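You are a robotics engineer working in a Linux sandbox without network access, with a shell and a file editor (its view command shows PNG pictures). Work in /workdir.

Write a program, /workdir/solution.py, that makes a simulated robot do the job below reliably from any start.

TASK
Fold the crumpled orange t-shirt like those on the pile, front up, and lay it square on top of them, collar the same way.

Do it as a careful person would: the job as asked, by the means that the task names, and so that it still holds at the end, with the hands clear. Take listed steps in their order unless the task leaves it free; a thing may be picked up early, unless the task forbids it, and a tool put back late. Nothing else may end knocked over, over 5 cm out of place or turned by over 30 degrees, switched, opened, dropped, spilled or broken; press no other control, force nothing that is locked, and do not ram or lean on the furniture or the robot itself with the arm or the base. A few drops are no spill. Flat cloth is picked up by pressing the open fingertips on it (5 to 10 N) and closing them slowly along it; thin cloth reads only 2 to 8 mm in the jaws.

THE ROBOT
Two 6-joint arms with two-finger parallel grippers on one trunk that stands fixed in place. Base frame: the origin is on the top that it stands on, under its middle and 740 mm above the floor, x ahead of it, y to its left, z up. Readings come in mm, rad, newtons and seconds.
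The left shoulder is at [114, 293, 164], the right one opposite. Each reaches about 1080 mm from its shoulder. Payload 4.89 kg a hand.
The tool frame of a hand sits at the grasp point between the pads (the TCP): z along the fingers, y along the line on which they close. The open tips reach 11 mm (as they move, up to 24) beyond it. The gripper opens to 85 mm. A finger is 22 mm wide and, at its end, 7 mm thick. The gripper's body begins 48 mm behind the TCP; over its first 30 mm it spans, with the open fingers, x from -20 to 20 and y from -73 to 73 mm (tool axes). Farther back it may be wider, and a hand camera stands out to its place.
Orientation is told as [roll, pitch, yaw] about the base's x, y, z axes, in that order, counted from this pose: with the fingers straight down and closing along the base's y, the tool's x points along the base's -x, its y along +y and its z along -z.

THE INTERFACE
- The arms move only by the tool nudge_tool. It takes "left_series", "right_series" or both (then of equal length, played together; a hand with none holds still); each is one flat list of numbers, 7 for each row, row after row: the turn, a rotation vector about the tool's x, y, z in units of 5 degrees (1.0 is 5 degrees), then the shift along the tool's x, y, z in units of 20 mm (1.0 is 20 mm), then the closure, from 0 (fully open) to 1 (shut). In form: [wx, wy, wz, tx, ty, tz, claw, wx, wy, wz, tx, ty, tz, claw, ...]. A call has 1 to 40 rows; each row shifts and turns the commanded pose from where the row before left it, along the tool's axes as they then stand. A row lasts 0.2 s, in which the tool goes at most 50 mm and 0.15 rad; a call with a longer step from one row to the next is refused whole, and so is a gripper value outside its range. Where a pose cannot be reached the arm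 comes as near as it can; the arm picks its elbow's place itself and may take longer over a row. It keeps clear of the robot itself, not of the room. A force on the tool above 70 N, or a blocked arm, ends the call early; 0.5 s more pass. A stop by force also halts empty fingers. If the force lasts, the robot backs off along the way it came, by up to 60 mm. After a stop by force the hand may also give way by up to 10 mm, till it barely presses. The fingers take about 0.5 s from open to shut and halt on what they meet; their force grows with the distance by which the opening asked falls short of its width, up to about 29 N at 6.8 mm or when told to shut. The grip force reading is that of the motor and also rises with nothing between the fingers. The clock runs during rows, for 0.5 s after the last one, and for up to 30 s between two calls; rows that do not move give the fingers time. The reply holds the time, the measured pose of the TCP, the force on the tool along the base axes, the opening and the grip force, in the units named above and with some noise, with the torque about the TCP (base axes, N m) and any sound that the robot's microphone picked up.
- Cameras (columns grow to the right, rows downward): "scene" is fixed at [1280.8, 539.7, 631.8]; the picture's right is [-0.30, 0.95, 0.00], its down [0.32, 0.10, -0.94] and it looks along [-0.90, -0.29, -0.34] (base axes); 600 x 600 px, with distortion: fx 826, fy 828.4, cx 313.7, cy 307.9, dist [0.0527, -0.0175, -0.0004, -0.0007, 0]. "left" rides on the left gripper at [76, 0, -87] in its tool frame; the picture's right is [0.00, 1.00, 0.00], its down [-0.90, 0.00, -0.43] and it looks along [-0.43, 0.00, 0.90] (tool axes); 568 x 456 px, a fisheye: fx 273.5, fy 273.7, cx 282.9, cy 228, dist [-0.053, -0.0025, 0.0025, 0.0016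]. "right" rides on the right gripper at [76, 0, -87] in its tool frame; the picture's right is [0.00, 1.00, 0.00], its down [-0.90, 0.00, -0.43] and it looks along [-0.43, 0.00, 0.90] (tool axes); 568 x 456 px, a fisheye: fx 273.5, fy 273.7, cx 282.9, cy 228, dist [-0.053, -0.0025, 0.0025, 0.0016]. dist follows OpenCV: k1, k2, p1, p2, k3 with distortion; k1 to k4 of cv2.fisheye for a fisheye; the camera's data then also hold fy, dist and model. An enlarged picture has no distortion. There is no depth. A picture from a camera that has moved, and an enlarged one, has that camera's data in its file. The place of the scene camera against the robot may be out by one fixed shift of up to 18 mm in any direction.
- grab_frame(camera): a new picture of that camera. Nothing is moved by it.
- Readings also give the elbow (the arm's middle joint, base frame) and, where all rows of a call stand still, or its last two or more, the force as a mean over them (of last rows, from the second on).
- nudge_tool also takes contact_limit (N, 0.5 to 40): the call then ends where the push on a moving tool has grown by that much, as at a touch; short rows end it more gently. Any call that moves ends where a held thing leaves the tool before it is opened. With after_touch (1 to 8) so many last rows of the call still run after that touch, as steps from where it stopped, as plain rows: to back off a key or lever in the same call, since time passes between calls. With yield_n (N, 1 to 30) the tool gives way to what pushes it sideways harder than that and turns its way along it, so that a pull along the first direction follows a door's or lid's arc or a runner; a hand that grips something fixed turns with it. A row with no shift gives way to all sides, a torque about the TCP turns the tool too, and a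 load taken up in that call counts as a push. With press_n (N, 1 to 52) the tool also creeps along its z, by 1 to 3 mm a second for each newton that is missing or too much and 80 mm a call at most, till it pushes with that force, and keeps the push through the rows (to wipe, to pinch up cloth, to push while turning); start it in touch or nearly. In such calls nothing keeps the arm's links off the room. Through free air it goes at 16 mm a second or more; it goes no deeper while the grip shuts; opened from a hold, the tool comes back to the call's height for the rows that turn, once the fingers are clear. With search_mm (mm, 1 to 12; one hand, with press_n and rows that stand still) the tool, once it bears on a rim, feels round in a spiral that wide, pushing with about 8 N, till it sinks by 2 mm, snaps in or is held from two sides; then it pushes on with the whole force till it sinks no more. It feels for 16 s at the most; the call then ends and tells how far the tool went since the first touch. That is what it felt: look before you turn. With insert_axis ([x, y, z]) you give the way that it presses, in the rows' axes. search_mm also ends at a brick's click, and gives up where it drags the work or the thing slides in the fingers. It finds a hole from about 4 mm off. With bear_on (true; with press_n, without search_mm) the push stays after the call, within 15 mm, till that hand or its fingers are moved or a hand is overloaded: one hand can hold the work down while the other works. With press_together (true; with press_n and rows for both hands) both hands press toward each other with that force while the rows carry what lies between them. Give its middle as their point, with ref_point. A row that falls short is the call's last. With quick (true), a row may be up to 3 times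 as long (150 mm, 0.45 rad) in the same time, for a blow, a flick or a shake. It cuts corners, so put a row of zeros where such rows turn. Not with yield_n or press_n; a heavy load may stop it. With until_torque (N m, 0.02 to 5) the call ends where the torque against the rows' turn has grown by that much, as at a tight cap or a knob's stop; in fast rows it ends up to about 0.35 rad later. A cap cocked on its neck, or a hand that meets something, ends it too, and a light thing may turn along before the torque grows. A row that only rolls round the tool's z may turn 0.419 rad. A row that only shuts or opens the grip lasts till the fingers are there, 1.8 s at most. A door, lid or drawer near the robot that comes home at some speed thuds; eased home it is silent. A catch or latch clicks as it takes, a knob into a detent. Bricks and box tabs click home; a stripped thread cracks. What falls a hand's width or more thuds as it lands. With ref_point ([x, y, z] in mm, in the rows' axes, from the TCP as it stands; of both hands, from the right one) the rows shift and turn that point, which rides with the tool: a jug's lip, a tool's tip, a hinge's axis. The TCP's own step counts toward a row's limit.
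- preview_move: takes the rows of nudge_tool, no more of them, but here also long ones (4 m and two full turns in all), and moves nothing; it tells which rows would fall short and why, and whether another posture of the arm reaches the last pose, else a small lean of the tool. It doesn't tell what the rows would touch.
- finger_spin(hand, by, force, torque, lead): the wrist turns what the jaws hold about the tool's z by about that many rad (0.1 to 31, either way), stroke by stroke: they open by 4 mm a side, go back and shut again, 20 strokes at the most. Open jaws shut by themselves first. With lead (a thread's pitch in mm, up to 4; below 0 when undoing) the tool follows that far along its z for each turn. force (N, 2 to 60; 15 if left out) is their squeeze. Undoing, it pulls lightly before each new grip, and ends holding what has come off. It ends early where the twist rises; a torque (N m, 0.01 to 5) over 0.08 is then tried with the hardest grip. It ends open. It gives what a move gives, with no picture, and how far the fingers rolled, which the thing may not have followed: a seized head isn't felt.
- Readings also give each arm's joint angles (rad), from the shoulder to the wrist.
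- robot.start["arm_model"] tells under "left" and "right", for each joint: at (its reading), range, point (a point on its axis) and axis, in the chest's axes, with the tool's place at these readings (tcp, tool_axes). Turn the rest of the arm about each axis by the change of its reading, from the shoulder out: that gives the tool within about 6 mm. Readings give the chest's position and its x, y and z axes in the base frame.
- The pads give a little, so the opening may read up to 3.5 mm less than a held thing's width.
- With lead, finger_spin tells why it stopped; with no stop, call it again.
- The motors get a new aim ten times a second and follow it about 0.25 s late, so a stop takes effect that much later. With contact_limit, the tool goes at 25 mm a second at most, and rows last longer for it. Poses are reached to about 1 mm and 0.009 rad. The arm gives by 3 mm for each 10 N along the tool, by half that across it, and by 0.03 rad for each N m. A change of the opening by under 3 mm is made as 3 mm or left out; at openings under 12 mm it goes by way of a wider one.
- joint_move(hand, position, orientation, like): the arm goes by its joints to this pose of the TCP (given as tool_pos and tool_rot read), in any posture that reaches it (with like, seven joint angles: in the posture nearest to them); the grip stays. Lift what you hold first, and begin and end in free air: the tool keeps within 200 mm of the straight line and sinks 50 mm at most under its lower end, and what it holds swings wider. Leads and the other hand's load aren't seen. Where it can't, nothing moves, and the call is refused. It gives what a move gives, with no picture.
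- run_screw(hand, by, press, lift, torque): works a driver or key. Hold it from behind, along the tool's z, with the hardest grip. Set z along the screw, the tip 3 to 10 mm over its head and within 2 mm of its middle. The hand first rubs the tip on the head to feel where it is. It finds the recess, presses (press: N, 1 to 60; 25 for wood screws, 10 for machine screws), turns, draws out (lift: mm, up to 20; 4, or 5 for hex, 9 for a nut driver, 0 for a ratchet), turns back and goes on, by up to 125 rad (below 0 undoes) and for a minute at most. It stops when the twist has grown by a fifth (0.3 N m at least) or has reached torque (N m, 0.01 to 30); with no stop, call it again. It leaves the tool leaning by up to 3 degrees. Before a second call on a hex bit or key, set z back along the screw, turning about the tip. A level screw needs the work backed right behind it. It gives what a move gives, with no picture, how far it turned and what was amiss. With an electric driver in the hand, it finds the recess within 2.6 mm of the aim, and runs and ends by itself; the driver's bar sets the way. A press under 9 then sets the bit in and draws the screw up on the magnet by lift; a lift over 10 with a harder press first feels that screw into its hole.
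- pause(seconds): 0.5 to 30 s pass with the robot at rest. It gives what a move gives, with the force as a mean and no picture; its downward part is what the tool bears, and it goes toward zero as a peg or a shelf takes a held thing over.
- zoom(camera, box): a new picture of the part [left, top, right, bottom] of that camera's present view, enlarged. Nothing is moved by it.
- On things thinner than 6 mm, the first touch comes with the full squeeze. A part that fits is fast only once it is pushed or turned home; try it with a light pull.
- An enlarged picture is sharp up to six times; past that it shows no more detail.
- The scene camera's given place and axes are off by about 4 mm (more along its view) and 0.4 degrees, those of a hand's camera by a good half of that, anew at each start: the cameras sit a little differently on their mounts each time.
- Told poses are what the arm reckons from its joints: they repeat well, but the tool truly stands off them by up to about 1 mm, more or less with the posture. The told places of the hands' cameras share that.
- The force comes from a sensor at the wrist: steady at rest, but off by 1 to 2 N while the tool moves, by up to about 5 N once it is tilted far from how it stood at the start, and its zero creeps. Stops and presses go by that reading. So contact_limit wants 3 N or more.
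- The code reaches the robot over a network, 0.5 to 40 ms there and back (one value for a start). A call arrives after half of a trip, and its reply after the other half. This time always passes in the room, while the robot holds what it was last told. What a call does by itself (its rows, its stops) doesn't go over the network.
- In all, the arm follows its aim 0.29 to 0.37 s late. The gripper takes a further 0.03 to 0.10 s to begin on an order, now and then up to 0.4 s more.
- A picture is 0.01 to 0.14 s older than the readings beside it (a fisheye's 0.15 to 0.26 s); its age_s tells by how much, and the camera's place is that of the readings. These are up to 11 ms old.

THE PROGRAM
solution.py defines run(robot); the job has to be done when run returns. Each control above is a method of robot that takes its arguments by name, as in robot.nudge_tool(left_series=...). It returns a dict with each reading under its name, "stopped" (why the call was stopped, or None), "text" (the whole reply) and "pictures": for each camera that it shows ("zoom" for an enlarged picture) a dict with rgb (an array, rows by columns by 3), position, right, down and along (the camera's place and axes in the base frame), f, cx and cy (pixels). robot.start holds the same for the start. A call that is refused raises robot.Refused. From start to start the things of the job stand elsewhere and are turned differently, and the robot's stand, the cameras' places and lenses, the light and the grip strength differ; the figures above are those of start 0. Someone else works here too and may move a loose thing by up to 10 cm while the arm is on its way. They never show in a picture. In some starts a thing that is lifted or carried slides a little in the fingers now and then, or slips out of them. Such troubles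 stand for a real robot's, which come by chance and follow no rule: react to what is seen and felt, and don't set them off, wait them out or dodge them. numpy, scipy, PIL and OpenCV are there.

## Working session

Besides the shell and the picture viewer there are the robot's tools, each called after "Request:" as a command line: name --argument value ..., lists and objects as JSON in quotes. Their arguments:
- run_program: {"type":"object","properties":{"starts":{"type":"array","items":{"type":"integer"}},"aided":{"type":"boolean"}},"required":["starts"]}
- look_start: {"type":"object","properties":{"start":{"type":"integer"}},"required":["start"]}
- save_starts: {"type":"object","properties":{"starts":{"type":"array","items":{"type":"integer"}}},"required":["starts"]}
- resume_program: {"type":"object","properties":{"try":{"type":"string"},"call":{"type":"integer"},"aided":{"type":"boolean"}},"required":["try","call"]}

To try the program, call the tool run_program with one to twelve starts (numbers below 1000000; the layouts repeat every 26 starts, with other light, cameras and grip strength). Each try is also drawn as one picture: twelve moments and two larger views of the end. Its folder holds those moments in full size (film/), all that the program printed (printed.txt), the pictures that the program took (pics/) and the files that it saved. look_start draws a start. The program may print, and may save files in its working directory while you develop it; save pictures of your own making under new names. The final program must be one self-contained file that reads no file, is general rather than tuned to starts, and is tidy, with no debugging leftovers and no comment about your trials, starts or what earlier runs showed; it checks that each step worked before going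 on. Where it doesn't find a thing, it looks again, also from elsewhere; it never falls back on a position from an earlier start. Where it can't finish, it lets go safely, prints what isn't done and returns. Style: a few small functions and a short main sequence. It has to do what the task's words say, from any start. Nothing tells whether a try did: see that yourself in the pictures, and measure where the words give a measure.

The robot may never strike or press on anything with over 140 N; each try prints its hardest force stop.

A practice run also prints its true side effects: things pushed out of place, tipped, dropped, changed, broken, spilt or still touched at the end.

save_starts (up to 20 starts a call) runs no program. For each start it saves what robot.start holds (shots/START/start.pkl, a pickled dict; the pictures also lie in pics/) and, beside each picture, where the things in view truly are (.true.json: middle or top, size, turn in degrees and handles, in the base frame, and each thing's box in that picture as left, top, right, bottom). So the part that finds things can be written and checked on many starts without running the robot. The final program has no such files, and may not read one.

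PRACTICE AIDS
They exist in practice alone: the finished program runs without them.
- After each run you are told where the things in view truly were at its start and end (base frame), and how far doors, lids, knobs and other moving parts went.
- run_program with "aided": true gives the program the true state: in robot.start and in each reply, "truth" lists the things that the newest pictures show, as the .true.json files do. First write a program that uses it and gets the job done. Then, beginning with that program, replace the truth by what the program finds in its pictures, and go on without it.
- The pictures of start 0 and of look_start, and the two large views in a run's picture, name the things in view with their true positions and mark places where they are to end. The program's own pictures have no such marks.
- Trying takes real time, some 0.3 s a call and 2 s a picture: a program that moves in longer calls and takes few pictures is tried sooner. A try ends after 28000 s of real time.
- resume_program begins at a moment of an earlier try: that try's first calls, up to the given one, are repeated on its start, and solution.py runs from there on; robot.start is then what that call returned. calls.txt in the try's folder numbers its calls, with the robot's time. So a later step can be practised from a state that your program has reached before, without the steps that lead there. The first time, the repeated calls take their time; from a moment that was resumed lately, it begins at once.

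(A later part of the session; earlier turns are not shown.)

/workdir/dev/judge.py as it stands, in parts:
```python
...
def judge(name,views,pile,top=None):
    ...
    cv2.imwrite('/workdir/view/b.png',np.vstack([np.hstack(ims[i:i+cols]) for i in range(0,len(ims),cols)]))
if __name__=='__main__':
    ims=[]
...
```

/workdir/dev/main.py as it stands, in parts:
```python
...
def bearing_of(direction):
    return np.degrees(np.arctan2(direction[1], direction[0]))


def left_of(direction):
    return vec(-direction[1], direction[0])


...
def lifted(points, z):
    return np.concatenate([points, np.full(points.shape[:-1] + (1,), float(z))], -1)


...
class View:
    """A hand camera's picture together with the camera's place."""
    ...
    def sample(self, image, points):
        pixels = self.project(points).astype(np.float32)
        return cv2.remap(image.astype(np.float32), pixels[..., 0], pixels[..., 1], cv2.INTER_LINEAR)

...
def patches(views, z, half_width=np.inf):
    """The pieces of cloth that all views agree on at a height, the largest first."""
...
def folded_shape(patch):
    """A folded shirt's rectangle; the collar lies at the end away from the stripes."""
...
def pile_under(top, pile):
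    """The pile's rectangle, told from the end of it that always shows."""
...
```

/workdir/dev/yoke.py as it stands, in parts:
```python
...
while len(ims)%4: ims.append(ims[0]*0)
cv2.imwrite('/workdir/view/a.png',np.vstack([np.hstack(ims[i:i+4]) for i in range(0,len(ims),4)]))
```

Request:
run_program --starts '[104,105,107,110,114,115,118,120,123,124,126,127]'

```text
start 104: the program ran to its end; ended at 471 s after 216 calls; force stops 0; side effects: none; picture: runs/028_start104/film.png
truly, at the start (base frame, mm): orange t-shirt middle [235.0, 122.0, 41.0], its own corners (two of the hem, then the upper outer ends) [[269.0, 109.0, 2.0], [349.0, 159.0, 2.0], [225.0, 181.0, 1.0], [313.0, -5.0, 1.0]], the middle of its top edge [226.0, 129.0, 3.0], 14% lying open
truly, at the end (base frame, mm): orange t-shirt middle [232.0, 703.0, 53.0], its own corners (two of the hem, then the upper outer ends) [[128.0, 610.0, 49.0], [95.0, 743.0, 44.0], [202.0, 645.0, 75.0], [133.0, 758.0, 52.0]], the middle of its top edge [62.0, 681.0, 41.0], 27% lying open; folded orange t-shirt middle [215.0, 707.0, 29.0], turned 98.0 degrees
truly, parts that move: lunch box lid turns from 0 (shut) to 105 (open) degrees: -0 at the start, -0 to -0 on the way, -0 at the end
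Setback: the shirt does not lie square on the pile
Setback: the shoulders do not lie open
The shirt lies folded on the pile.

start 105: the program ran to its end; ended at 185 s after 88 calls; force stops 0; side effects: none; picture: runs/028_start105/film.png
truly, at the start (base frame, mm): orange t-shirt middle [245.0, 21.0, 41.0], its own corners (two of the hem, then the upper outer ends) [[281.0, 12.0, 2.0], [353.0, 74.0, 2.0], [227.0, 77.0, 1.0], [342.0, -94.0, 1.0]], the middle of its top edge [236.0, 26.0, 3.0], 14% lying open; folded orange t-shirt middle [261.0, 724.0, 29.0], turned 91.0 degrees; folded orange t-shirt middle [244.0, 719.0, 9.0], turned 89.0 degrees
truly, at the end (base frame, mm): orange t-shirt middle [274.0, 728.0, 50.0], its own corners (two of the hem, then the upper outer ends) [[133.0, 670.0, 49.0], [134.0, 765.0, 49.0], [190.0, 668.0, 49.0], [230.0, 788.0, 57.0]], the middle of its top edge [97.0, 726.0, 41.0], 29% lying open; folded orange t-shirt middle [258.0, 714.0, 29.0], turned 95.0 degrees
truly, parts that move: lunch box lid turns from 0 (shut) to 105 (open) degrees: -0 at the start, -0 to -0 on the way, -0 at the end
The shirt lies folded on the pile.

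start 107: the program ran to its end; ended at 184 s after 88 calls; force stops 0; side effects: none; picture: runs/028_start107/film.png
truly, at the start (base frame, mm): orange t-shirt middle [200.0, 87.0, 41.0], its own corners (two of the hem, then the upper outer ends) [[233.0, 69.0, 2.0], [317.0, 111.0, 2.0], [197.0, 146.0, 1.0], [264.0, -48.0, 1.0]], the middle of its top edge [192.0, 94.0, 3.0], 14% lying open
truly, at the end (base frame, mm): orange t-shirt middle [291.0, 674.0, 51.0], its own corners (two of the hem, then the upper outer ends) [[158.0, 586.0, 48.0], [153.0, 729.0, 47.0], [217.0, 619.0, 54.0], [229.0, 721.0, 61.0]], the middle of its top edge [119.0, 660.0, 41.0], 28% lying open; folded orange t-shirt middle [278.0, 673.0, 29.0], turned 93.0 degrees
truly, parts that move: lunch box lid turns from 0 (shut) to 105 (open) degrees: -0 at the start, -0 to -0 on the way, -0 at the end
The shirt lies folded on the pile.

start 110: the program ran to its end; ended at 416 s after 201 calls; force stops 1, the hardest at 70 N; side effects: none; picture: runs/028_start110/film.png
truly, at the start (base frame, mm): orange t-shirt middle [183.0, 59.0, 41.0], its own corners (two of the hem, then the upper outer ends) [[220.0, 59.0, 2.0], [276.0, 134.0, 2.0], [153.0, 111.0, 1.0], [301.0, -32.0, 1.0]], the middle of its top edge [172.0, 62.0, 3.0], 14% lying open
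truly, at the end (base frame, mm): orange t-shirt middle [230.0, 714.0, 51.0], its own corners (two of the hem, then the upper outer ends) [[82.0, 625.0, 44.0], [71.0, 751.0, 47.0], [157.0, 642.0, 55.0], [172.0, 766.0, 64.0]], the middle of its top edge [67.0, 709.0, 41.0], 27% lying open; folded orange t-shirt middle [214.0, 714.0, 29.0], turned 96.0 degrees
truly, parts that move: lunch box lid turns from 0 (shut) to 105 (open) degrees: -0 at the start, -0 to -0 on the way, -0 at the end
Setback: the shirt slipped out of a hand
Setback: the shoulders do not lie open
Setback: the shoulders do not lie open
Setback: a move was stopped: stopped in row 18 (left hand): the force on the tool passed its limit at 70 N (the readings are from after the stop); the commanded pose is now the measured one
Setback: the shoulders do not lie open
Setback: the shoulders do not lie open
The shirt lies folded on the pile.

start 114: the program ran to its end; ended at 188 s after 88 calls; force stops 0; side effects: none; picture: runs/028_start114/film.png
truly, at the start (base frame, mm): orange t-shirt middle [196.0, -7.0, 41.0], its own corners (two of the hem, then the upper outer ends) [[232.0, -17.0, 2.0], [306.0, 43.0, 2.0], [180.0, 50.0, 1.0], [289.0, -124.0, 1.0]], the middle of its top edge [187.0, -2.0, 3.0], 14% lying open
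truly, at the end (base frame, mm): orange t-shirt middle [296.0, 668.0, 53.0], its own corners (two of the hem, then the upper outer ends) [[176.0, 600.0, 48.0], [164.0, 691.0, 49.0], [235.0, 586.0, 60.0], [241.0, 728.0, 65.0]], the middle of its top edge [128.0, 680.0, 43.0], 26% lying open; folded orange t-shirt middle [278.0, 673.0, 29.0], turned 94.0 degrees
truly, parts that move: lunch box lid turns from 0 (shut) to 105 (open) degrees: -0 at the start, -0 to -0 on the way, -0 at the end
The shirt lies folded on the pile.

start 115: the program ran to its end; ended at 345 s after 167 calls; force stops 0; side effects: none; picture: runs/028_start115/film.png
truly, at the start (base frame, mm): orange t-shirt middle [187.0, -9.0, 41.0], its own corners (two of the hem, then the upper outer ends) [[149.0, -10.0, 2.0], [96.0, -87.0, 2.0], [218.0, -59.0, 1.0], [65.0, 78.0, 1.0]], the middle of its top edge [197.0, -11.0, 3.0], 14% lying open; lunch box lid middle [552.0, 389.0, 67.0], turned to -0.0 degrees (shut 0.0, open 105.0); lunch box middle [555.0, 390.0, 22.0], turned -78.0 degrees
truly, at the end (base frame, mm): orange t-shirt middle [133.0, -689.0, 53.0], its own corners (two of the hem, then the upper outer ends) [[265.0, -637.0, 41.0], [257.0, -715.0, 48.0], [211.0, -616.0, 55.0], [188.0, -754.0, 58.0]], the middle of its top edge [308.0, -680.0, 41.0], 27% lying open
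truly, parts that move: lunch box lid turns from 0 (shut) to 105 (open) degrees: -0 at the start, -0 to -0 on the way, -0 at the end
Setback: the fingers did not catch the hanging corner
Setback: the shoulders do not lie open
Setback: the shoulders do not lie open
The shirt lies folded on the pile.

start 118: the program ran to its end; ended at 195 s after 89 calls; force stops 0; side effects: none; picture: runs/028_start118/film.png
truly, at the start (base frame, mm): orange t-shirt middle [178.0, 135.0, 41.0], its own corners (two of the hem, then the upper outer ends) [[212.0, 122.0, 2.0], [292.0, 172.0, 2.0], [168.0, 194.0, 1.0], [256.0, 8.0, 1.0]], the middle of its top edge [169.0, 142.0, 3.0], 14% lying open; folded orange t-shirt middle [212.0, 724.0, 29.0], turned 91.0 degrees
truly, at the end (base frame, mm): orange t-shirt middle [233.0, 718.0, 52.0], its own corners (two of the hem, then the upper outer ends) [[86.0, 637.0, 46.0], [90.0, 767.0, 46.0], [163.0, 685.0, 54.0], [182.0, 757.0, 63.0]], the middle of its top edge [59.0, 709.0, 41.0], 28% lying open; folded orange t-shirt middle [214.0, 714.0, 29.0], turned 96.0 degrees
truly, parts that move: lunch box lid turns from 0 (shut) to 105 (open) degrees: -0 at the start, -0 to -0 on the way, -0 at the end
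The shirt lies folded on the pile.

start 120: the program ran to its end; ended at 182 s after 88 calls; force stops 0; side effects: none; picture: runs/028_start120/film.png
truly, at the start (base frame, mm): orange t-shirt middle [232.0, 70.0, 41.0], its own corners (two of the hem, then the upper outer ends) [[263.0, 50.0, 2.0], [351.0, 85.0, 2.0], [233.0, 129.0, 1.0], [285.0, -70.0, 1.0]], the middle of its top edge [225.0, 77.0, 3.0], 14% lying open
truly, at the end (base frame, mm): orange t-shirt middle [288.0, 680.0, 49.0], its own corners (two of the hem, then the upper outer ends) [[122.0, 617.0, 48.0], [127.0, 712.0, 50.0], [220.0, 622.0, 48.0], [240.0, 736.0, 53.0]], the middle of its top edge [121.0, 683.0, 48.0], 27% lying open; folded orange t-shirt middle [275.0, 669.0, 29.0], turned 95.0 degrees
truly, parts that move: lunch box lid turns from 0 (shut) to 105 (open) degrees: -0 at the start, -0 to -0 on the way, -0 at the end
The shirt lies folded on the pile.

start 123: the program ran to its end; ended at 409 s after 218 calls; force stops 0; side effects: none; picture: runs/028_start123/film.png
truly, at the start (base frame, mm): orange t-shirt middle [158.0, -2.0, 41.0], its own corners (two of the hem, then the upper outer ends) [[184.0, -28.0, 2.0], [277.0, -11.0, 2.0], [171.0, 56.0, 1.0], [181.0, -149.0, 1.0]], the middle of its top edge [152.0, 8.0, 3.0], 14% lying open
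truly, at the end (base frame, mm): orange t-shirt middle [211.0, 27.0, 21.0], its own corners (two of the hem, then the upper outer ends) [[261.0, -17.0, 2.0], [214.0, 72.0, 58.0], [372.0, 110.0, -91.0], [147.0, -14.0, 1.0]], the middle of its top edge [378.0, 76.0, -18.0], 18% lying open; folded orange t-shirt middle [164.0, 667.0, 29.0], turned 93.0 degrees
truly, parts that move: lunch box lid turns from 0 (shut) to 105 (open) degrees: -0 at the start, -0 to -0 on the way, -0 at the end
Setback: a fold did not come out square
Setback: the shoulders do not lie open
Setback: the shoulders do not lie open
Setback: the shoulders do not lie open
Setback: the shoulders do not lie open
Setback: the shoulders do not lie open
Setback: the shoulders do not lie open
Setback: the shoulders do not lie open
Not done: the shirt does not lie neatly folded on the pile

start 124: the program ran to its end; ended at 189 s after 88 calls; force stops 0; side effects: none; picture: runs/028_start124/film.png
truly, at the start (base frame, mm): orange t-shirt middle [269.0, 92.0, 41.0], its own corners (two of the hem, then the upper outer ends) [[306.0, 89.0, 2.0], [368.0, 160.0, 2.0], [243.0, 146.0, 1.0], [380.0, -7.0, 1.0]], the middle of its top edge [259.0, 96.0, 3.0], 14% lying open
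truly, at the end (base frame, mm): orange t-shirt middle [294.0, 657.0, 51.0], its own corners (two of the hem, then the upper outer ends) [[149.0, 590.0, 48.0], [145.0, 685.0, 51.0], [237.0, 586.0, 48.0], [244.0, 698.0, 62.0]], the middle of its top edge [127.0, 653.0, 46.0], 26% lying open; folded orange t-shirt middle [281.0, 669.0, 29.0], turned 95.0 degrees
truly, parts that move: lunch box lid turns from 0 (shut) to 105 (open) degrees: -0 at the start, -0 to -0 on the way, -0 at the end
The shirt lies folded on the pile.

start 126: the program ran to its end; ended at 403 s after 190 calls; force stops 0; side effects: none; picture: runs/028_start126/film.png
truly, at the start (base frame, mm): orange t-shirt middle [234.0, 149.0, 41.0], its own corners (two of the hem, then the upper outer ends) [[265.0, 128.0, 2.0], [354.0, 160.0, 2.0], [238.0, 208.0, 1.0], [283.0, 8.0, 1.0]], the middle of its top edge [227.0, 157.0, 3.0], 14% lying open
truly, at the end (base frame, mm): orange t-shirt middle [226.0, 719.0, 51.0], its own corners (two of the hem, then the upper outer ends) [[105.0, 650.0, 51.0], [97.0, 775.0, 49.0], [152.0, 686.0, 57.0], [160.0, 773.0, 62.0]], the middle of its top edge [56.0, 703.0, 41.0], 28% lying open; folded orange t-shirt middle [216.0, 711.0, 29.0], turned 97.0 degrees
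truly, parts that move: lunch box lid turns from 0 (shut) to 105 (open) degrees: -0 at the start, -0 to -0 on the way, -0 at the end
Setback: the shirt is not held by its shoulder and its hem
Setback: the shoulders do not lie open
Setback: the shoulders do not lie open
The shirt lies folded on the pile.

start 127: the program ran to its end; ended at 464 s after 246 calls; force stops 0; side effects: none; picture: runs/028_start127/film.png
truly, at the start (base frame, mm): orange t-shirt middle [189.0, 17.0, 41.0], its own corners (two of the hem, then the upper outer ends) [[154.0, 30.0, 2.0], [75.0, -23.0, 2.0], [200.0, -42.0, 1.0], [107.0, 142.0, 1.0]], the middle of its top edge [197.0, 11.0, 3.0], 14% lying open; lunch box lid middle [552.0, 389.0, 67.0], turned to -0.0 degrees (shut 0.0, open 105.0)
truly, at the end (base frame, mm): orange t-shirt middle [182.0, -17.0, 38.0], its own corners (two of the hem, then the upper outer ends) [[235.0, 135.0, 15.0], [145.0, 78.0, 2.0], [140.0, 36.0, 53.0], [110.0, -134.0, 5.0]], the middle of its top edge [149.0, 12.0, 86.0], 17% lying open; lunch box lid middle [563.0, 392.0, 67.0], turned to -0.0 degrees (shut 0.0, open 105.0); lunch box middle [565.0, 393.0, 22.0], turned -75.0 degrees
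truly, parts that move: lunch box lid turns from 0 (shut) to 105 (open) degrees: -0 at the start, -0 to -0 on the way, -0 at the end
Setback: a fold did not come out square
Setback: the hanging shirt is not in sight
Setback: the hanging shirt is not in sight
Setback: the fingers did not catch the hanging corner
Setback: the hanging shirt is not in sight
Setback: the hanging shirt is not in sight
Setback: the hanging shirt is not in sight
Setback: the shoulders do not lie open
Not done: the shirt does not lie neatly folded on the pile
```

```bash
cd /workdir && cat > dev/pics.py <<'E'
"""pics.py runglob first-last[:hand] cols size : sheet of a tidy run's pictures"""
import sys,glob,json,cv2,numpy as np,os
def load(f):
    d=json.load(open(f[:-4]+'.json')); d['rgb']=cv2.imread(f)[:,:,::-1].copy(); return d
def sheet(F,cols,S,crop=300):
    ims=[]
    for f in F:
        im=cv2.imread(f)[:crop]; k=S/im.shape[1]; im=cv2.resize(im,None,fx=k,fy=k,interpolation=cv2.INTER_AREA)
        cv2.putText(im,f.split('start')[-1].replace('/pics/',' ')[:-4],(4,14),0,0.5,(0,255,255),1); ims.append(im)
    while len(ims)%cols: ims.append(ims[0]*0)
    cv2.imwrite('/workdir/view/a.png',np.vstack([np.hstack(ims[i:i+cols]) for i in range(0,len(ims),cols)]))
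if __name__=='__main__':
    F=[]
    for spec in sys.argv[3:]:
        run,rng,*hand=spec.split(':'); a,b=map(int,rng.split('-'))
        for f in sorted(glob.glob(f'/workdir/runs/{run}/pics/*_[lr]*.png')):
            n=int(os.path.basename(f)[:3]); d=json.load(open(f[:-4]+'.json')); down=d['along'][2]<-.7
            twin=os.path.exists(f.replace(f'{n:03d}_right',f'{n-1:03d}_left')) and 'right' in f
            if a<=n<=b and not twin and (hand or down): F.append(f)
    sheet(F,int(sys.argv[1]),int(sys.argv[2]))
E
cat > dev/judge2.py <<'E'
"""judge2.py run start:x,y,yaw ... : the last view of the pile in the true pile's frame"""
import sys; sys.path.insert(0,'/workdir/dev')
from judge import *; from pics import load
ims=[]
for a in sys.argv[2:]:
    k,p=a.split(':'); F=sorted(glob.glob(f'/workdir/runs/{sys.argv[1]}_start{k}/pics/*_[lr]*.png'))
    ims.append(judge(k,[View(load(F[-1]))],[float(x) for x in p.split(',')]))
sheet(ims)
E
python dev/judge2.py 028 104:215,707,98 105:258,714,95 107:278,673,93 110:214,714,96 114:278,673,94 115:135,-680,-90 118:214,714,96 120:275,669,95 124:281,669,95 126:216,711,97; python dev/pics.py 5 360 028_start123:10-300
```

```text
104 347x294 top +3 end -6 sides +10 +4 median sides [ 0. -2.] fill 0.90 top_z None
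105 357x335 top +3 end +4 sides -4 +59 median sides [-8.  8.] fill 0.79 top_z None
107 348x298 top +6 end -8 sides +7 +11 median sides [0. 4.] fill 0.90 top_z None
110 343x286 top -5 end -2 sides +5 +1 median sides [ 1. -5.] fill 0.91 top_z None
114 342x280 top -2 end -6 sides +3 -3 median sides [  0. -10.] fill 0.92 top_z None
115 368x290 top +27 end -9 sides -1 +11 median sides [-18.   8.] fill 0.86 top_z None
118 362x312 top +11 end +1 sides +12 +20 median sides [6. 9.] fill 0.85 top_z None
120 361x308 top +12 end -1 sides +0 +28 median sides [-5.  6.] fill 0.85 top_z None
124 346x295 top +7 end -11 sides +22 -7 median sides [ 11. -10.] fill 0.91 top_z None
126 365x307 top +8 end +7 sides +8 +19 median sides [0. 7.] fill 0.86 top_z None
```

View /workdir/view/b.png

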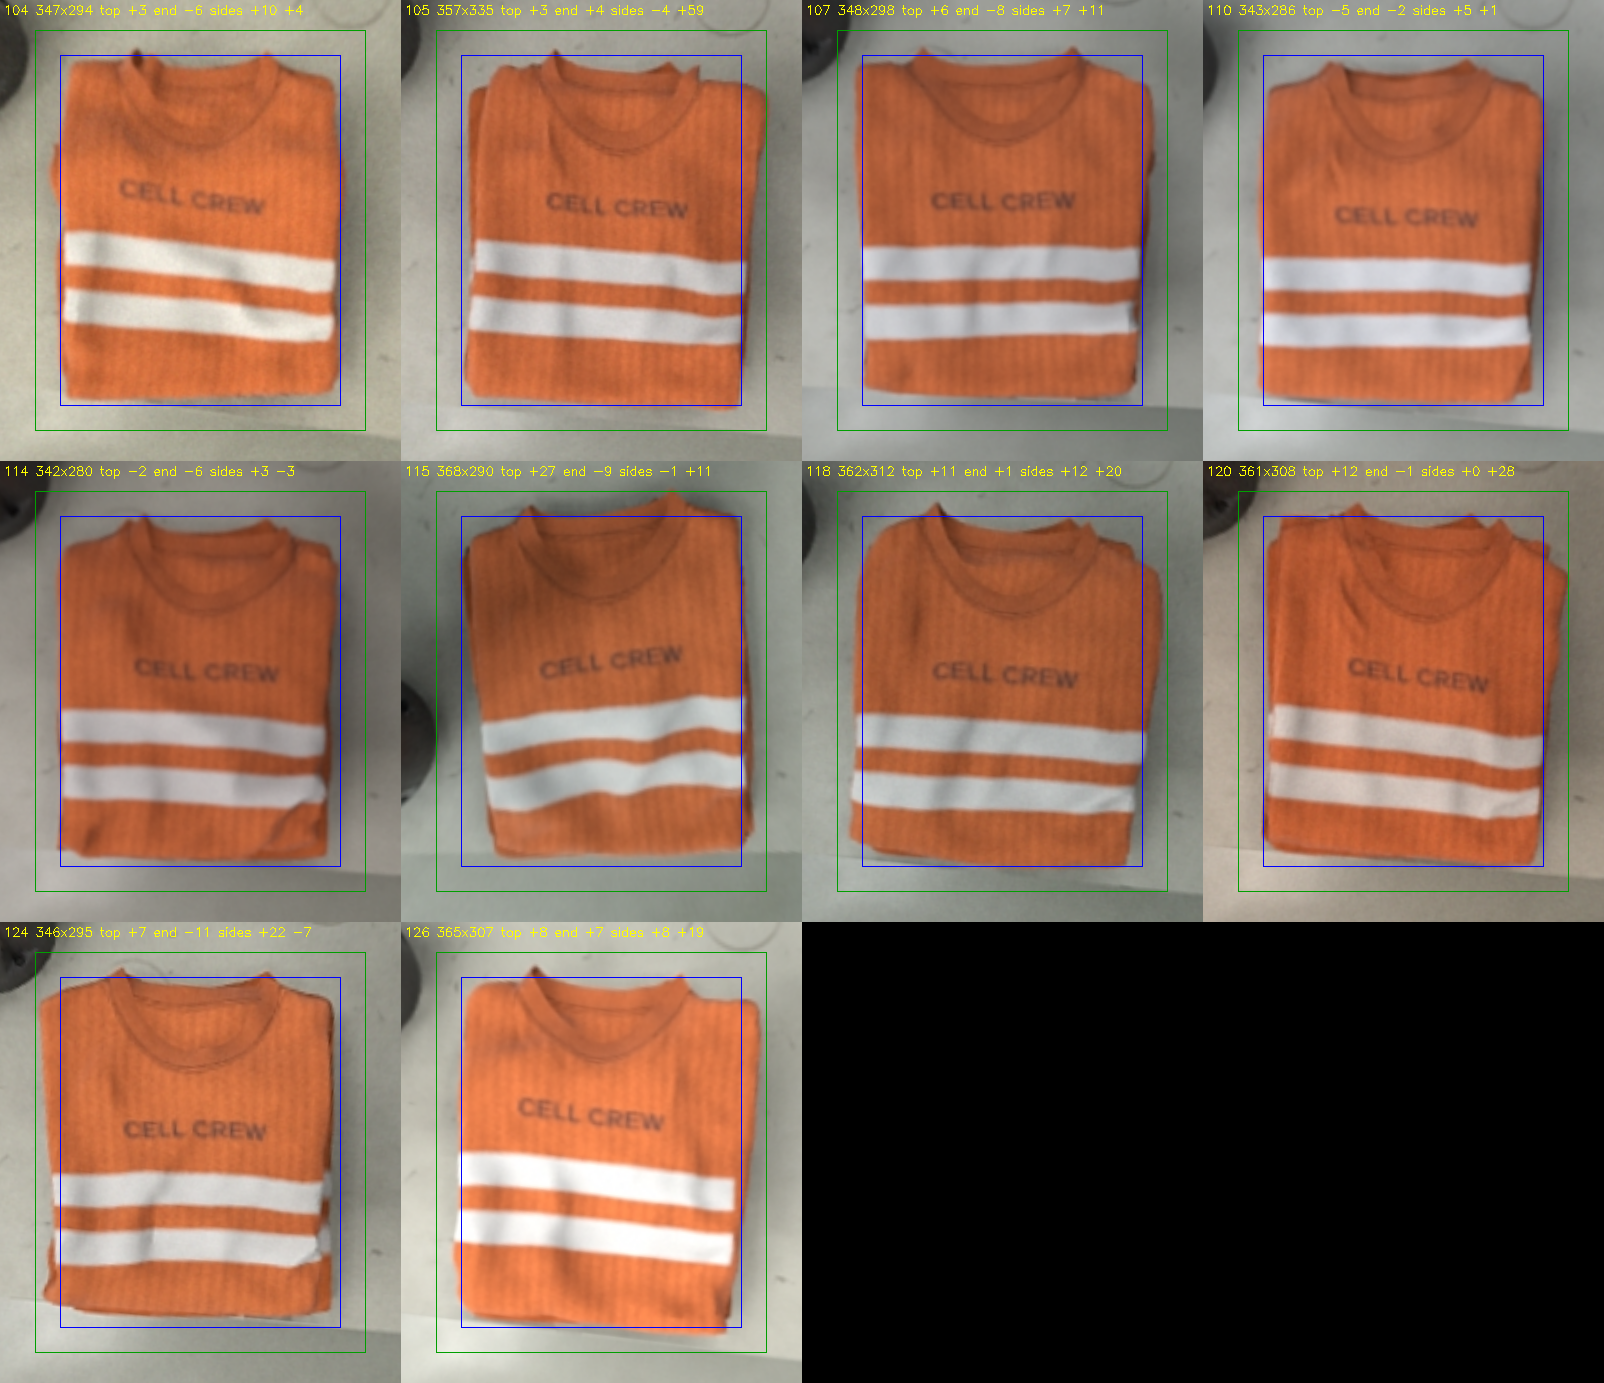

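View /workdir/view/a.png

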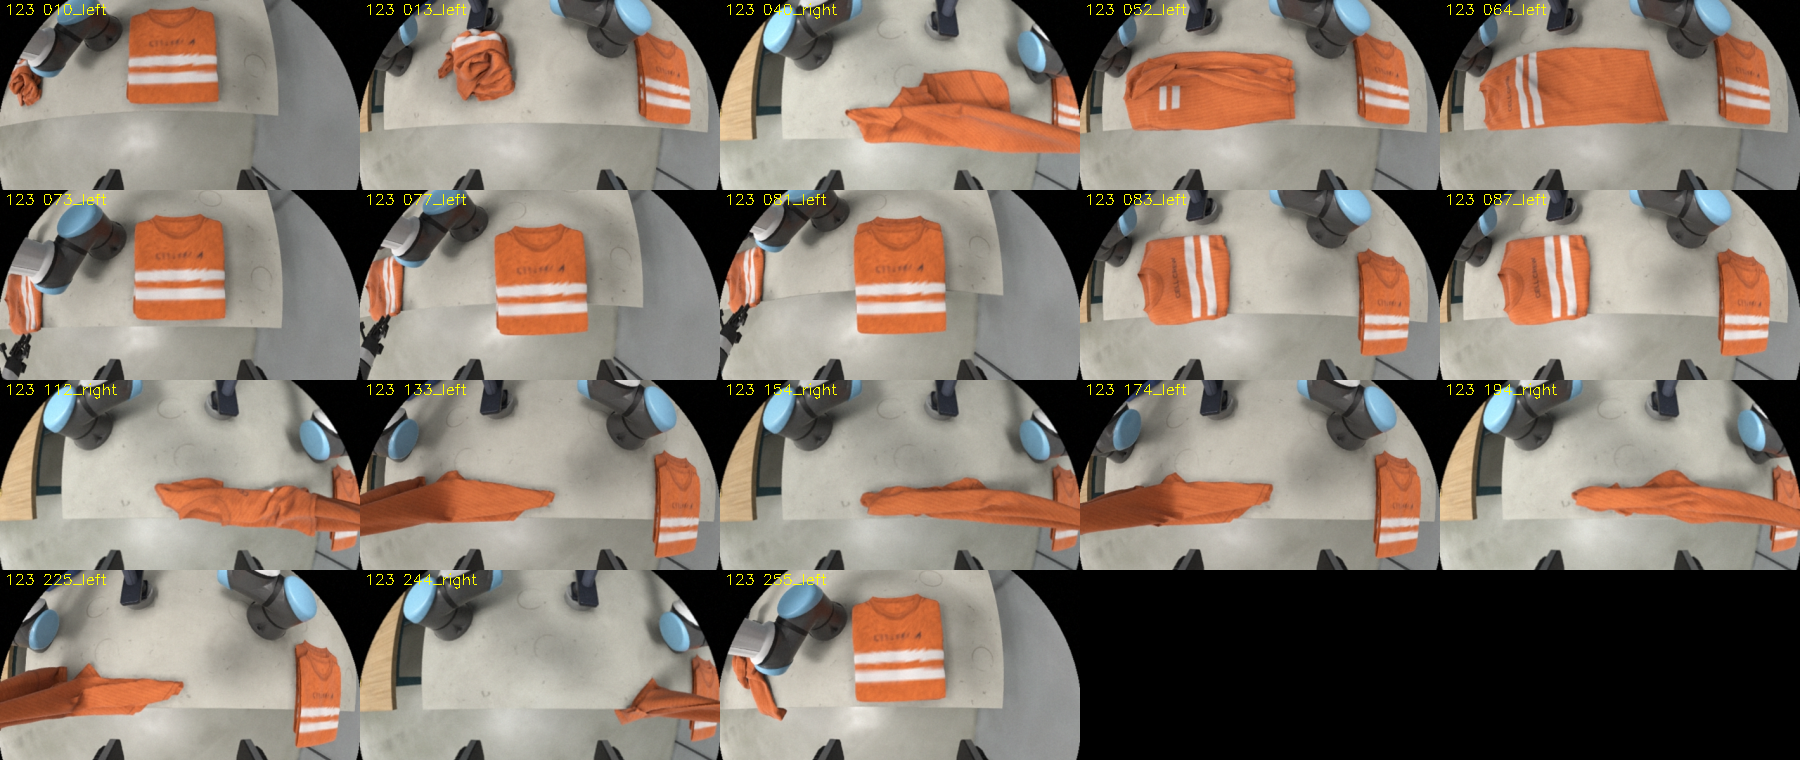

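```bash
cd /workdir && python dev/pics.py 5 380 028_start104:30-125 028_start126:10-70 && cp view/a.png view/c.png && python dev/pics.py 5 380 028_start110:10-200 028_start127:10-300; cat runs/028_start110/calls.txt | awk '{printf "%s:%s%s ",$1,$2,($4=="grab_frame"?"P":"")}' | cut -c1-1500
```

```text
1:1.8 2:3.1 3:3.1P 4:3.1P 5:4.5 6:4.5P 7:4.5P 8:6.8 9:6.8P 10:6.8P 11:9.5 12:9.5P 13:9.5P 14:12.1 15:15.3 16:17.8 17:19.3 18:22.9 19:26.4 20:27.4 21:27.4P 22:28.7 23:28.7P 24:31.4 25:31.4P 26:33.9 27:35.8 28:39.2 29:42.2 30:47.1 31:49.1 32:51.4 33:51.4P 34:54.2 35:56.1 36:58.5 37:60.9 38:66.7 39:68.8 40:70.5 41:73.4 42:76.8 43:77.9 44:77.9P 45:79.2 46:79.2P 47:81.9 48:81.9P 49:83.6 50:85.8 51:86.8 52:90.5 53:93.1 54:98.0 55:100.0 56:102.3 57:102.3P 58:104.6 59:106.4 60:109.4 61:112.9 62:113.9 63:113.9P 64:115.2 65:115.2P 66:118.0 67:118.0P 68:119.7 69:120.9 70:124.6 71:127.0 72:131.9 73:134.0 74:136.2 75:136.2P 76:138.5 77:141.0 78:144.1 79:148.4 80:149.4 81:149.4P 82:150.9 83:150.9P 84:153.6 85:153.6P 86:155.3 87:157.2 88:158.2 89:162.1 90:164.4 91:168.6 92:170.6 93:172.2 94:175.3 95:178.8 96:179.8 97:179.8P 98:181.9 99:181.9P 100:184.5 101:184.5P 102:187.1 103:188.9 104:192.2 105:194.5 106:199.4 107:201.5 108:203.8 109:203.8P 110:206.0 111:208.5 112:211.6 113:215.9 114:216.9 115:216.9P 116:218.2 117:218.2P 118:220.9 119:220.9P 120:222.4 121:224.3 122:228.0 123:230.1 124:235.0 125:237.0 126:239.3 127:239.3P 128:241.5 129:243.2 130:246.2 131:249.6 132:250.7 133:250.7P 134:251.9 135:251.9P 136:254.3 137:254.3P 138:256.1 139:257.9 140:261.6 141:264.3 142:269.2 143:271.3 144:273.5 145:273.5P 146:276.4 147:278.3 148:280.9 149:283.0 150:288.0 151:293.5 152:295.6 153:297.8 154:297.9P 155:297.9P 156:300.7 157:302.5 158:305.4 159:307.9 160:313.9 161:316.0 162:318.2 163:318.2P 164:318
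```

View /workdir/view/c.png

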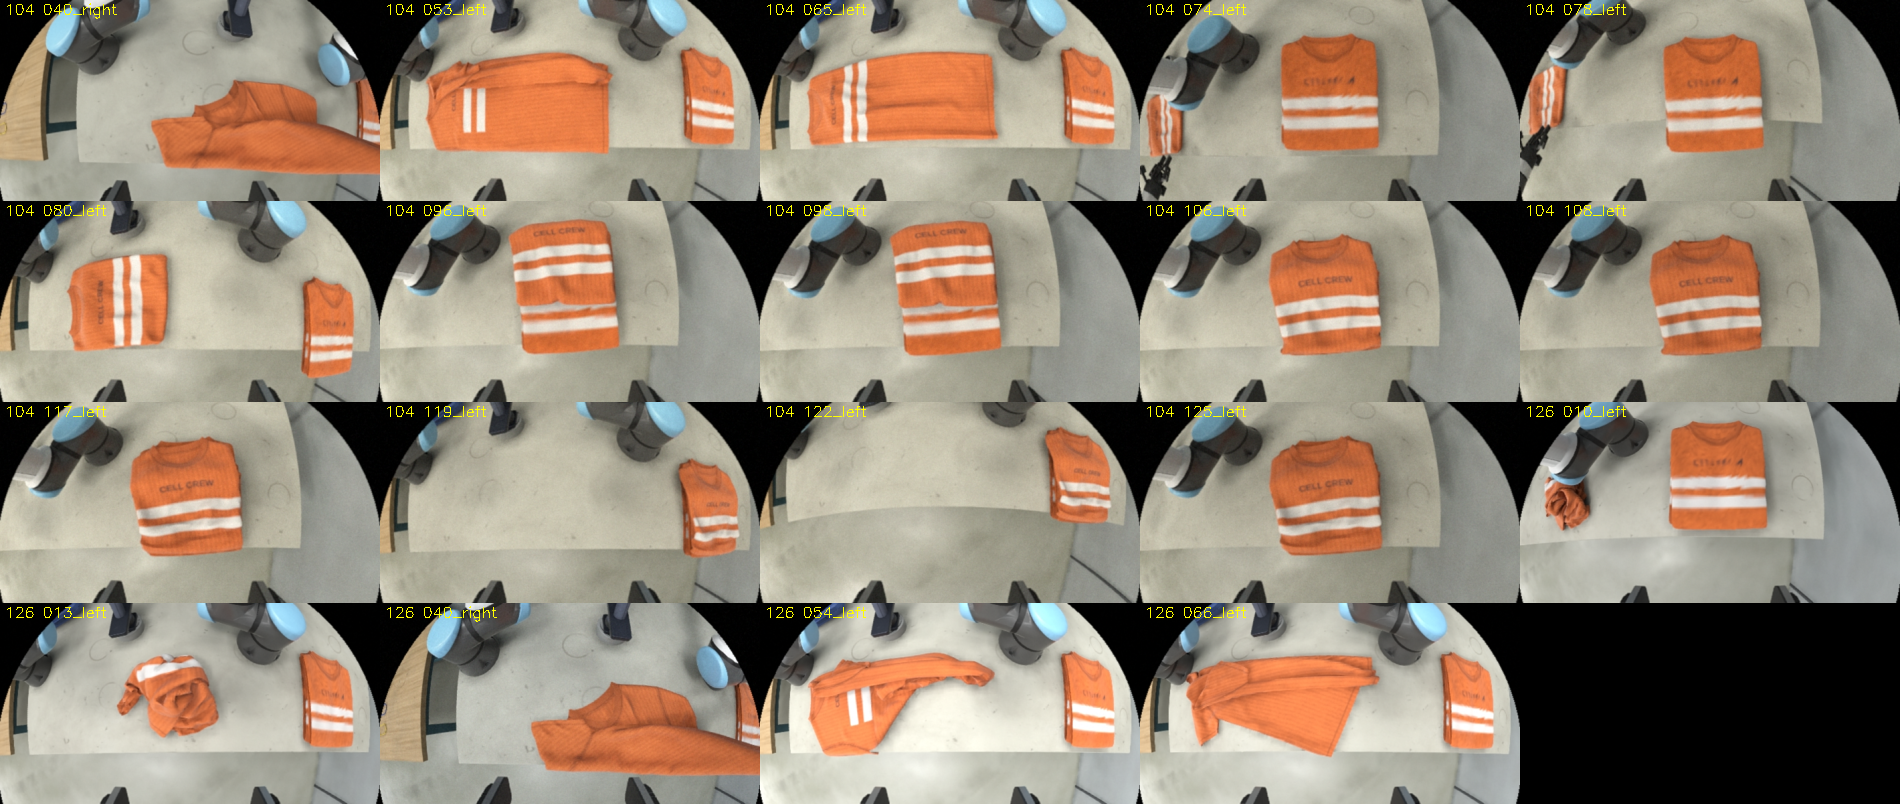

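View /workdir/view/a.png

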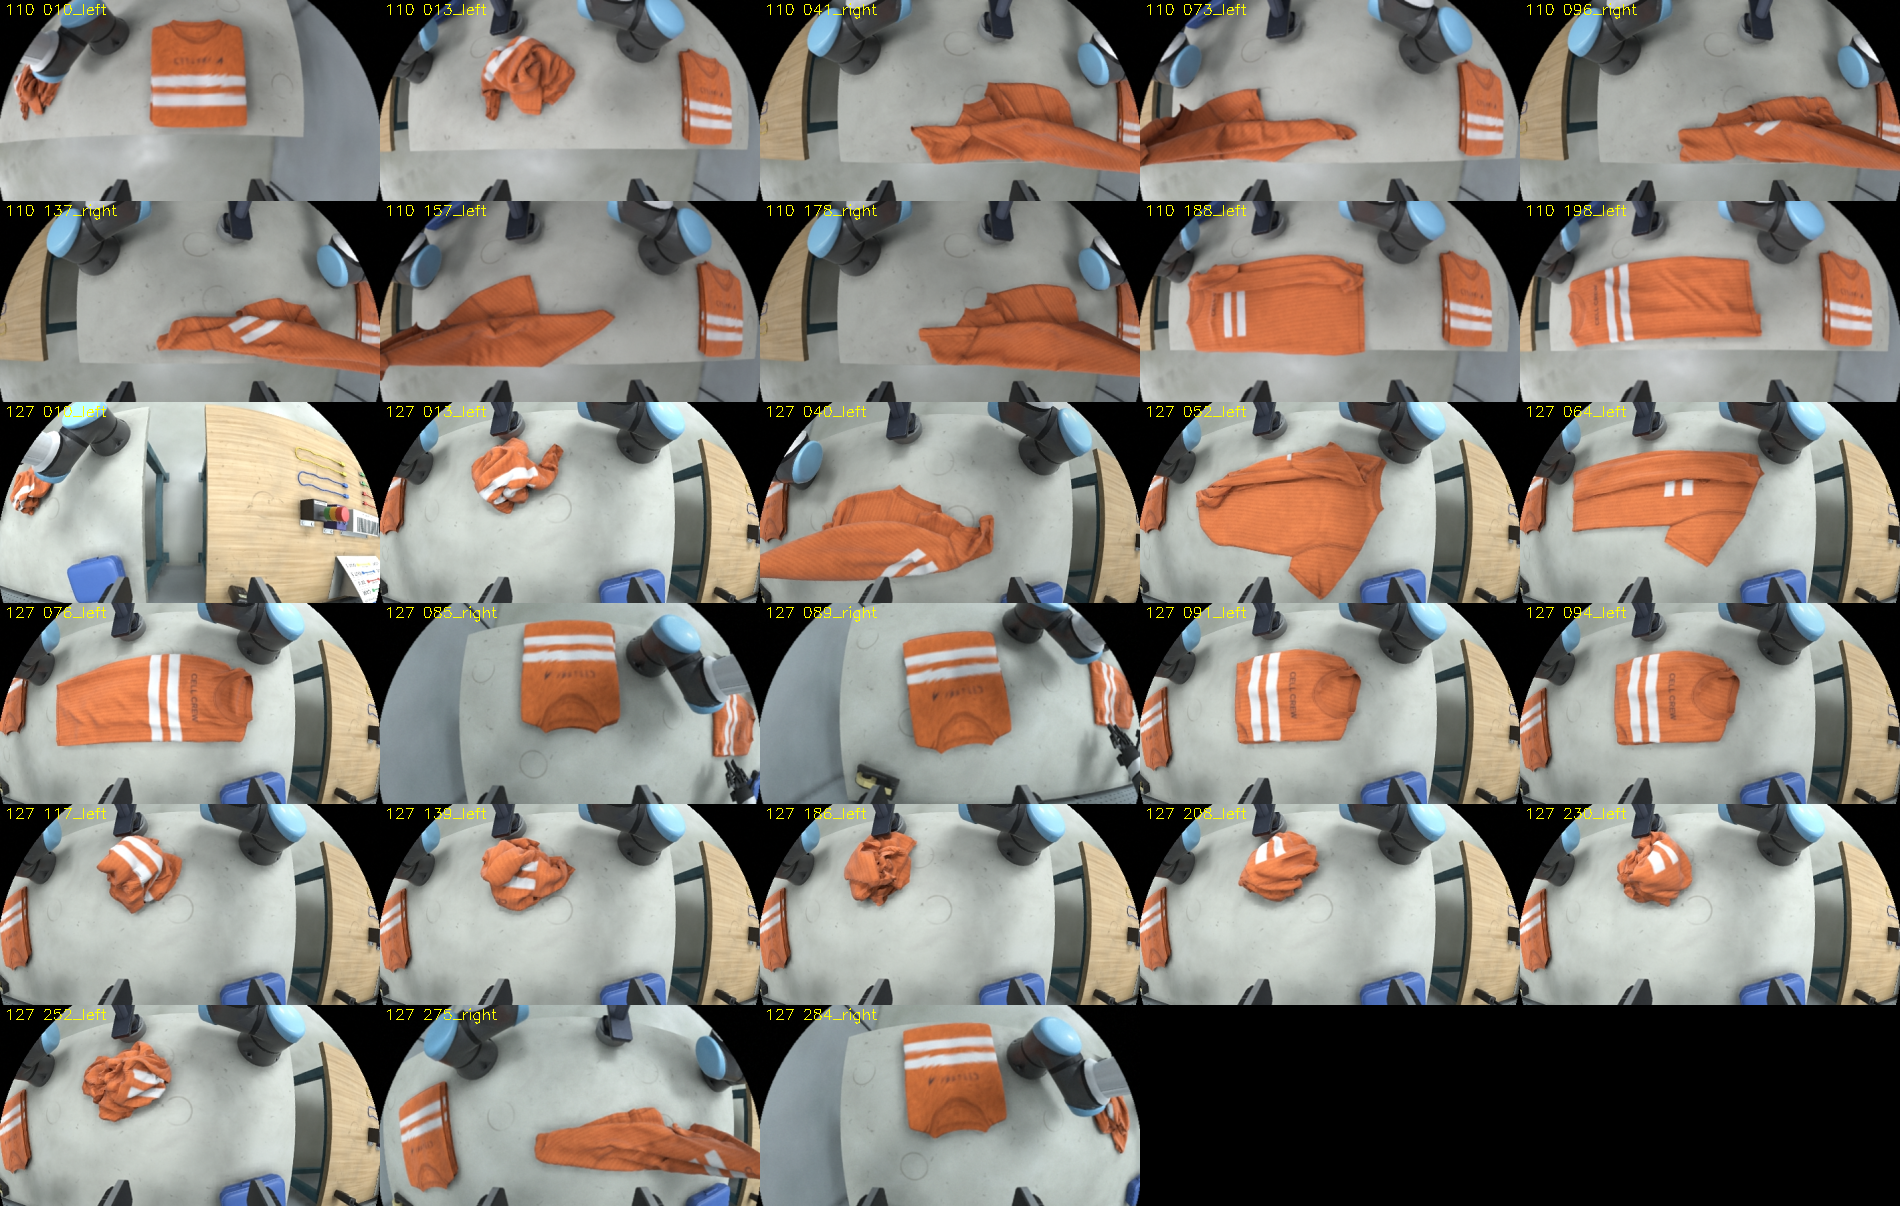

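```bash
cd /workdir && cat > dev/stages.py <<'E'
"""stages.py run starts : packet, laid, pulled and final views of a tidy run, in the measured frames"""
import sys; sys.path.insert(0,'/workdir/dev')
from judge import *; from pics import load
np.set_printoptions(suppress=True,precision=1,linewidth=200)
def warp(w,S,z,name):
    F=np.array([-S.collar,-left_of(S.collar)]); u,v=np.meshgrid(np.arange(-270,211.,1.25),np.arange(-190,191.,1.25),indexing='ij'); P=lifted(S.centre+np.dstack([u,v])@F,z)
    im=np.dstack([w.sample(w.rgb[...,k],P) for k in (2,1,0)]).astype(np.uint8).copy()
    cv2.rectangle(im,(40,76),(264,356),(255,0,0)); cv2.putText(im,name,(3,14),0,.45,(0,255,255),1); return im
def top(v,z): return max([p for p in patches([v],z) if abs(p.centre[1])>480],key=lambda p:len(p.stripes))
def chain(run,k):
    F=sorted(glob.glob(f'/workdir/runs/{run}_start{k}/pics/*_[lr]*.png')); N=[int(os.path.basename(f)[:3]) for f in F]
    i=max(i for i in range(len(F)-1) if 'left' in F[i] and 'right' in F[i+1] and N[i+1]==N[i]+1)
    return [View(load(f)) for f in F[i-1:]]
if __name__=='__main__':
  cols=[]
  for k in sys.argv[2:]:
    V=chain(sys.argv[1],k); t=top(V[0],39); A=folded_shape(top(V[0],33))._replace(length=352); A=pile_under(t,A)
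    pk=folded_shape(patches(V[1:3],10,560)[0]); t=top(V[3],39)
    B=pile_under(t,A._replace(centre=t.centre-25*A.collar)); t=top(V[-1],39); C=pile_under(t,B._replace(centre=t.centre))
    d=lambda S:f'{S.centre.round()} {bearing_of(S.collar)%360:.1f}'
    print(k,'near',d(A),'packet',d(pk),f'{pk.length:.0f}x{pk.width:.0f}','back',d(B),'end',d(C),len(V))
    cols.append(np.vstack([warp(V[2],pk,15,k+' packet'),warp(V[4],B,52,'laid'),warp(V[5],B,52,'pulled'),warp(V[-1],C,52,'end')]))
  cv2.imwrite('/workdir/view/b.png',np.hstack(cols))
E
python dev/stages.py 028 105 118 120 124 126 115; cp view/b.png view/c.png; python dev/stages.py 028 104 107 110 114
```

```text
105 near [365. 722.] 181.8 packet [253. -53.] 270.0 358x278 back [260. 713.] 183.6 end [263. 724.] 182.3 7
118 near [326. 719.] 182.3 packet [259. -64.] 272.4 347x304 back [257. 715.] 182.9 end [217. 711.] 182.3 7
120 near [375. 673.] 181.7 packet [257. -46.] 270.0 348x282 back [273. 668.] 182.9 end [275. 676.] 181.7 7
124 near [371. 674.] 182.9 packet [261. -44.] 272.8 349x272 back [278. 667.] 184.2 end [278. 660.] 184.2 7
126 near [332. 719.] 182.9 packet [253. -61.] 271.0 368x292 back [259. 714.] 184.7 end [224. 717.] 182.9 7
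115 near [ 324. -671.] 2.4 packet [256. -59.] 272.1 365x275 back [ 378. -668.] 4.2 end [ 133. -696.] 2.0 7
104 near [322. 719.] 184.3 packet [257.  64.] 90.0 364x286 back [253. 714.] 185.9 end [216. 701.] 189.2 7
107 near [376. 681.] 181.2 packet [255. -36.] 274.6 359x293 back [276. 671.] 182.3 end [275. 676.] 181.8 7
110 near [330. 720.] 182.4 packet [261. -41.] 274.4 346x282 back [254. 715.] 183.6 end [218. 710.] 184.1 7
114 near [381. 677.] 181.8 packet [263. -62.] 270.0 356x282 back [277. 669.] 182.9 end [279. 668.] 183.3 7
```

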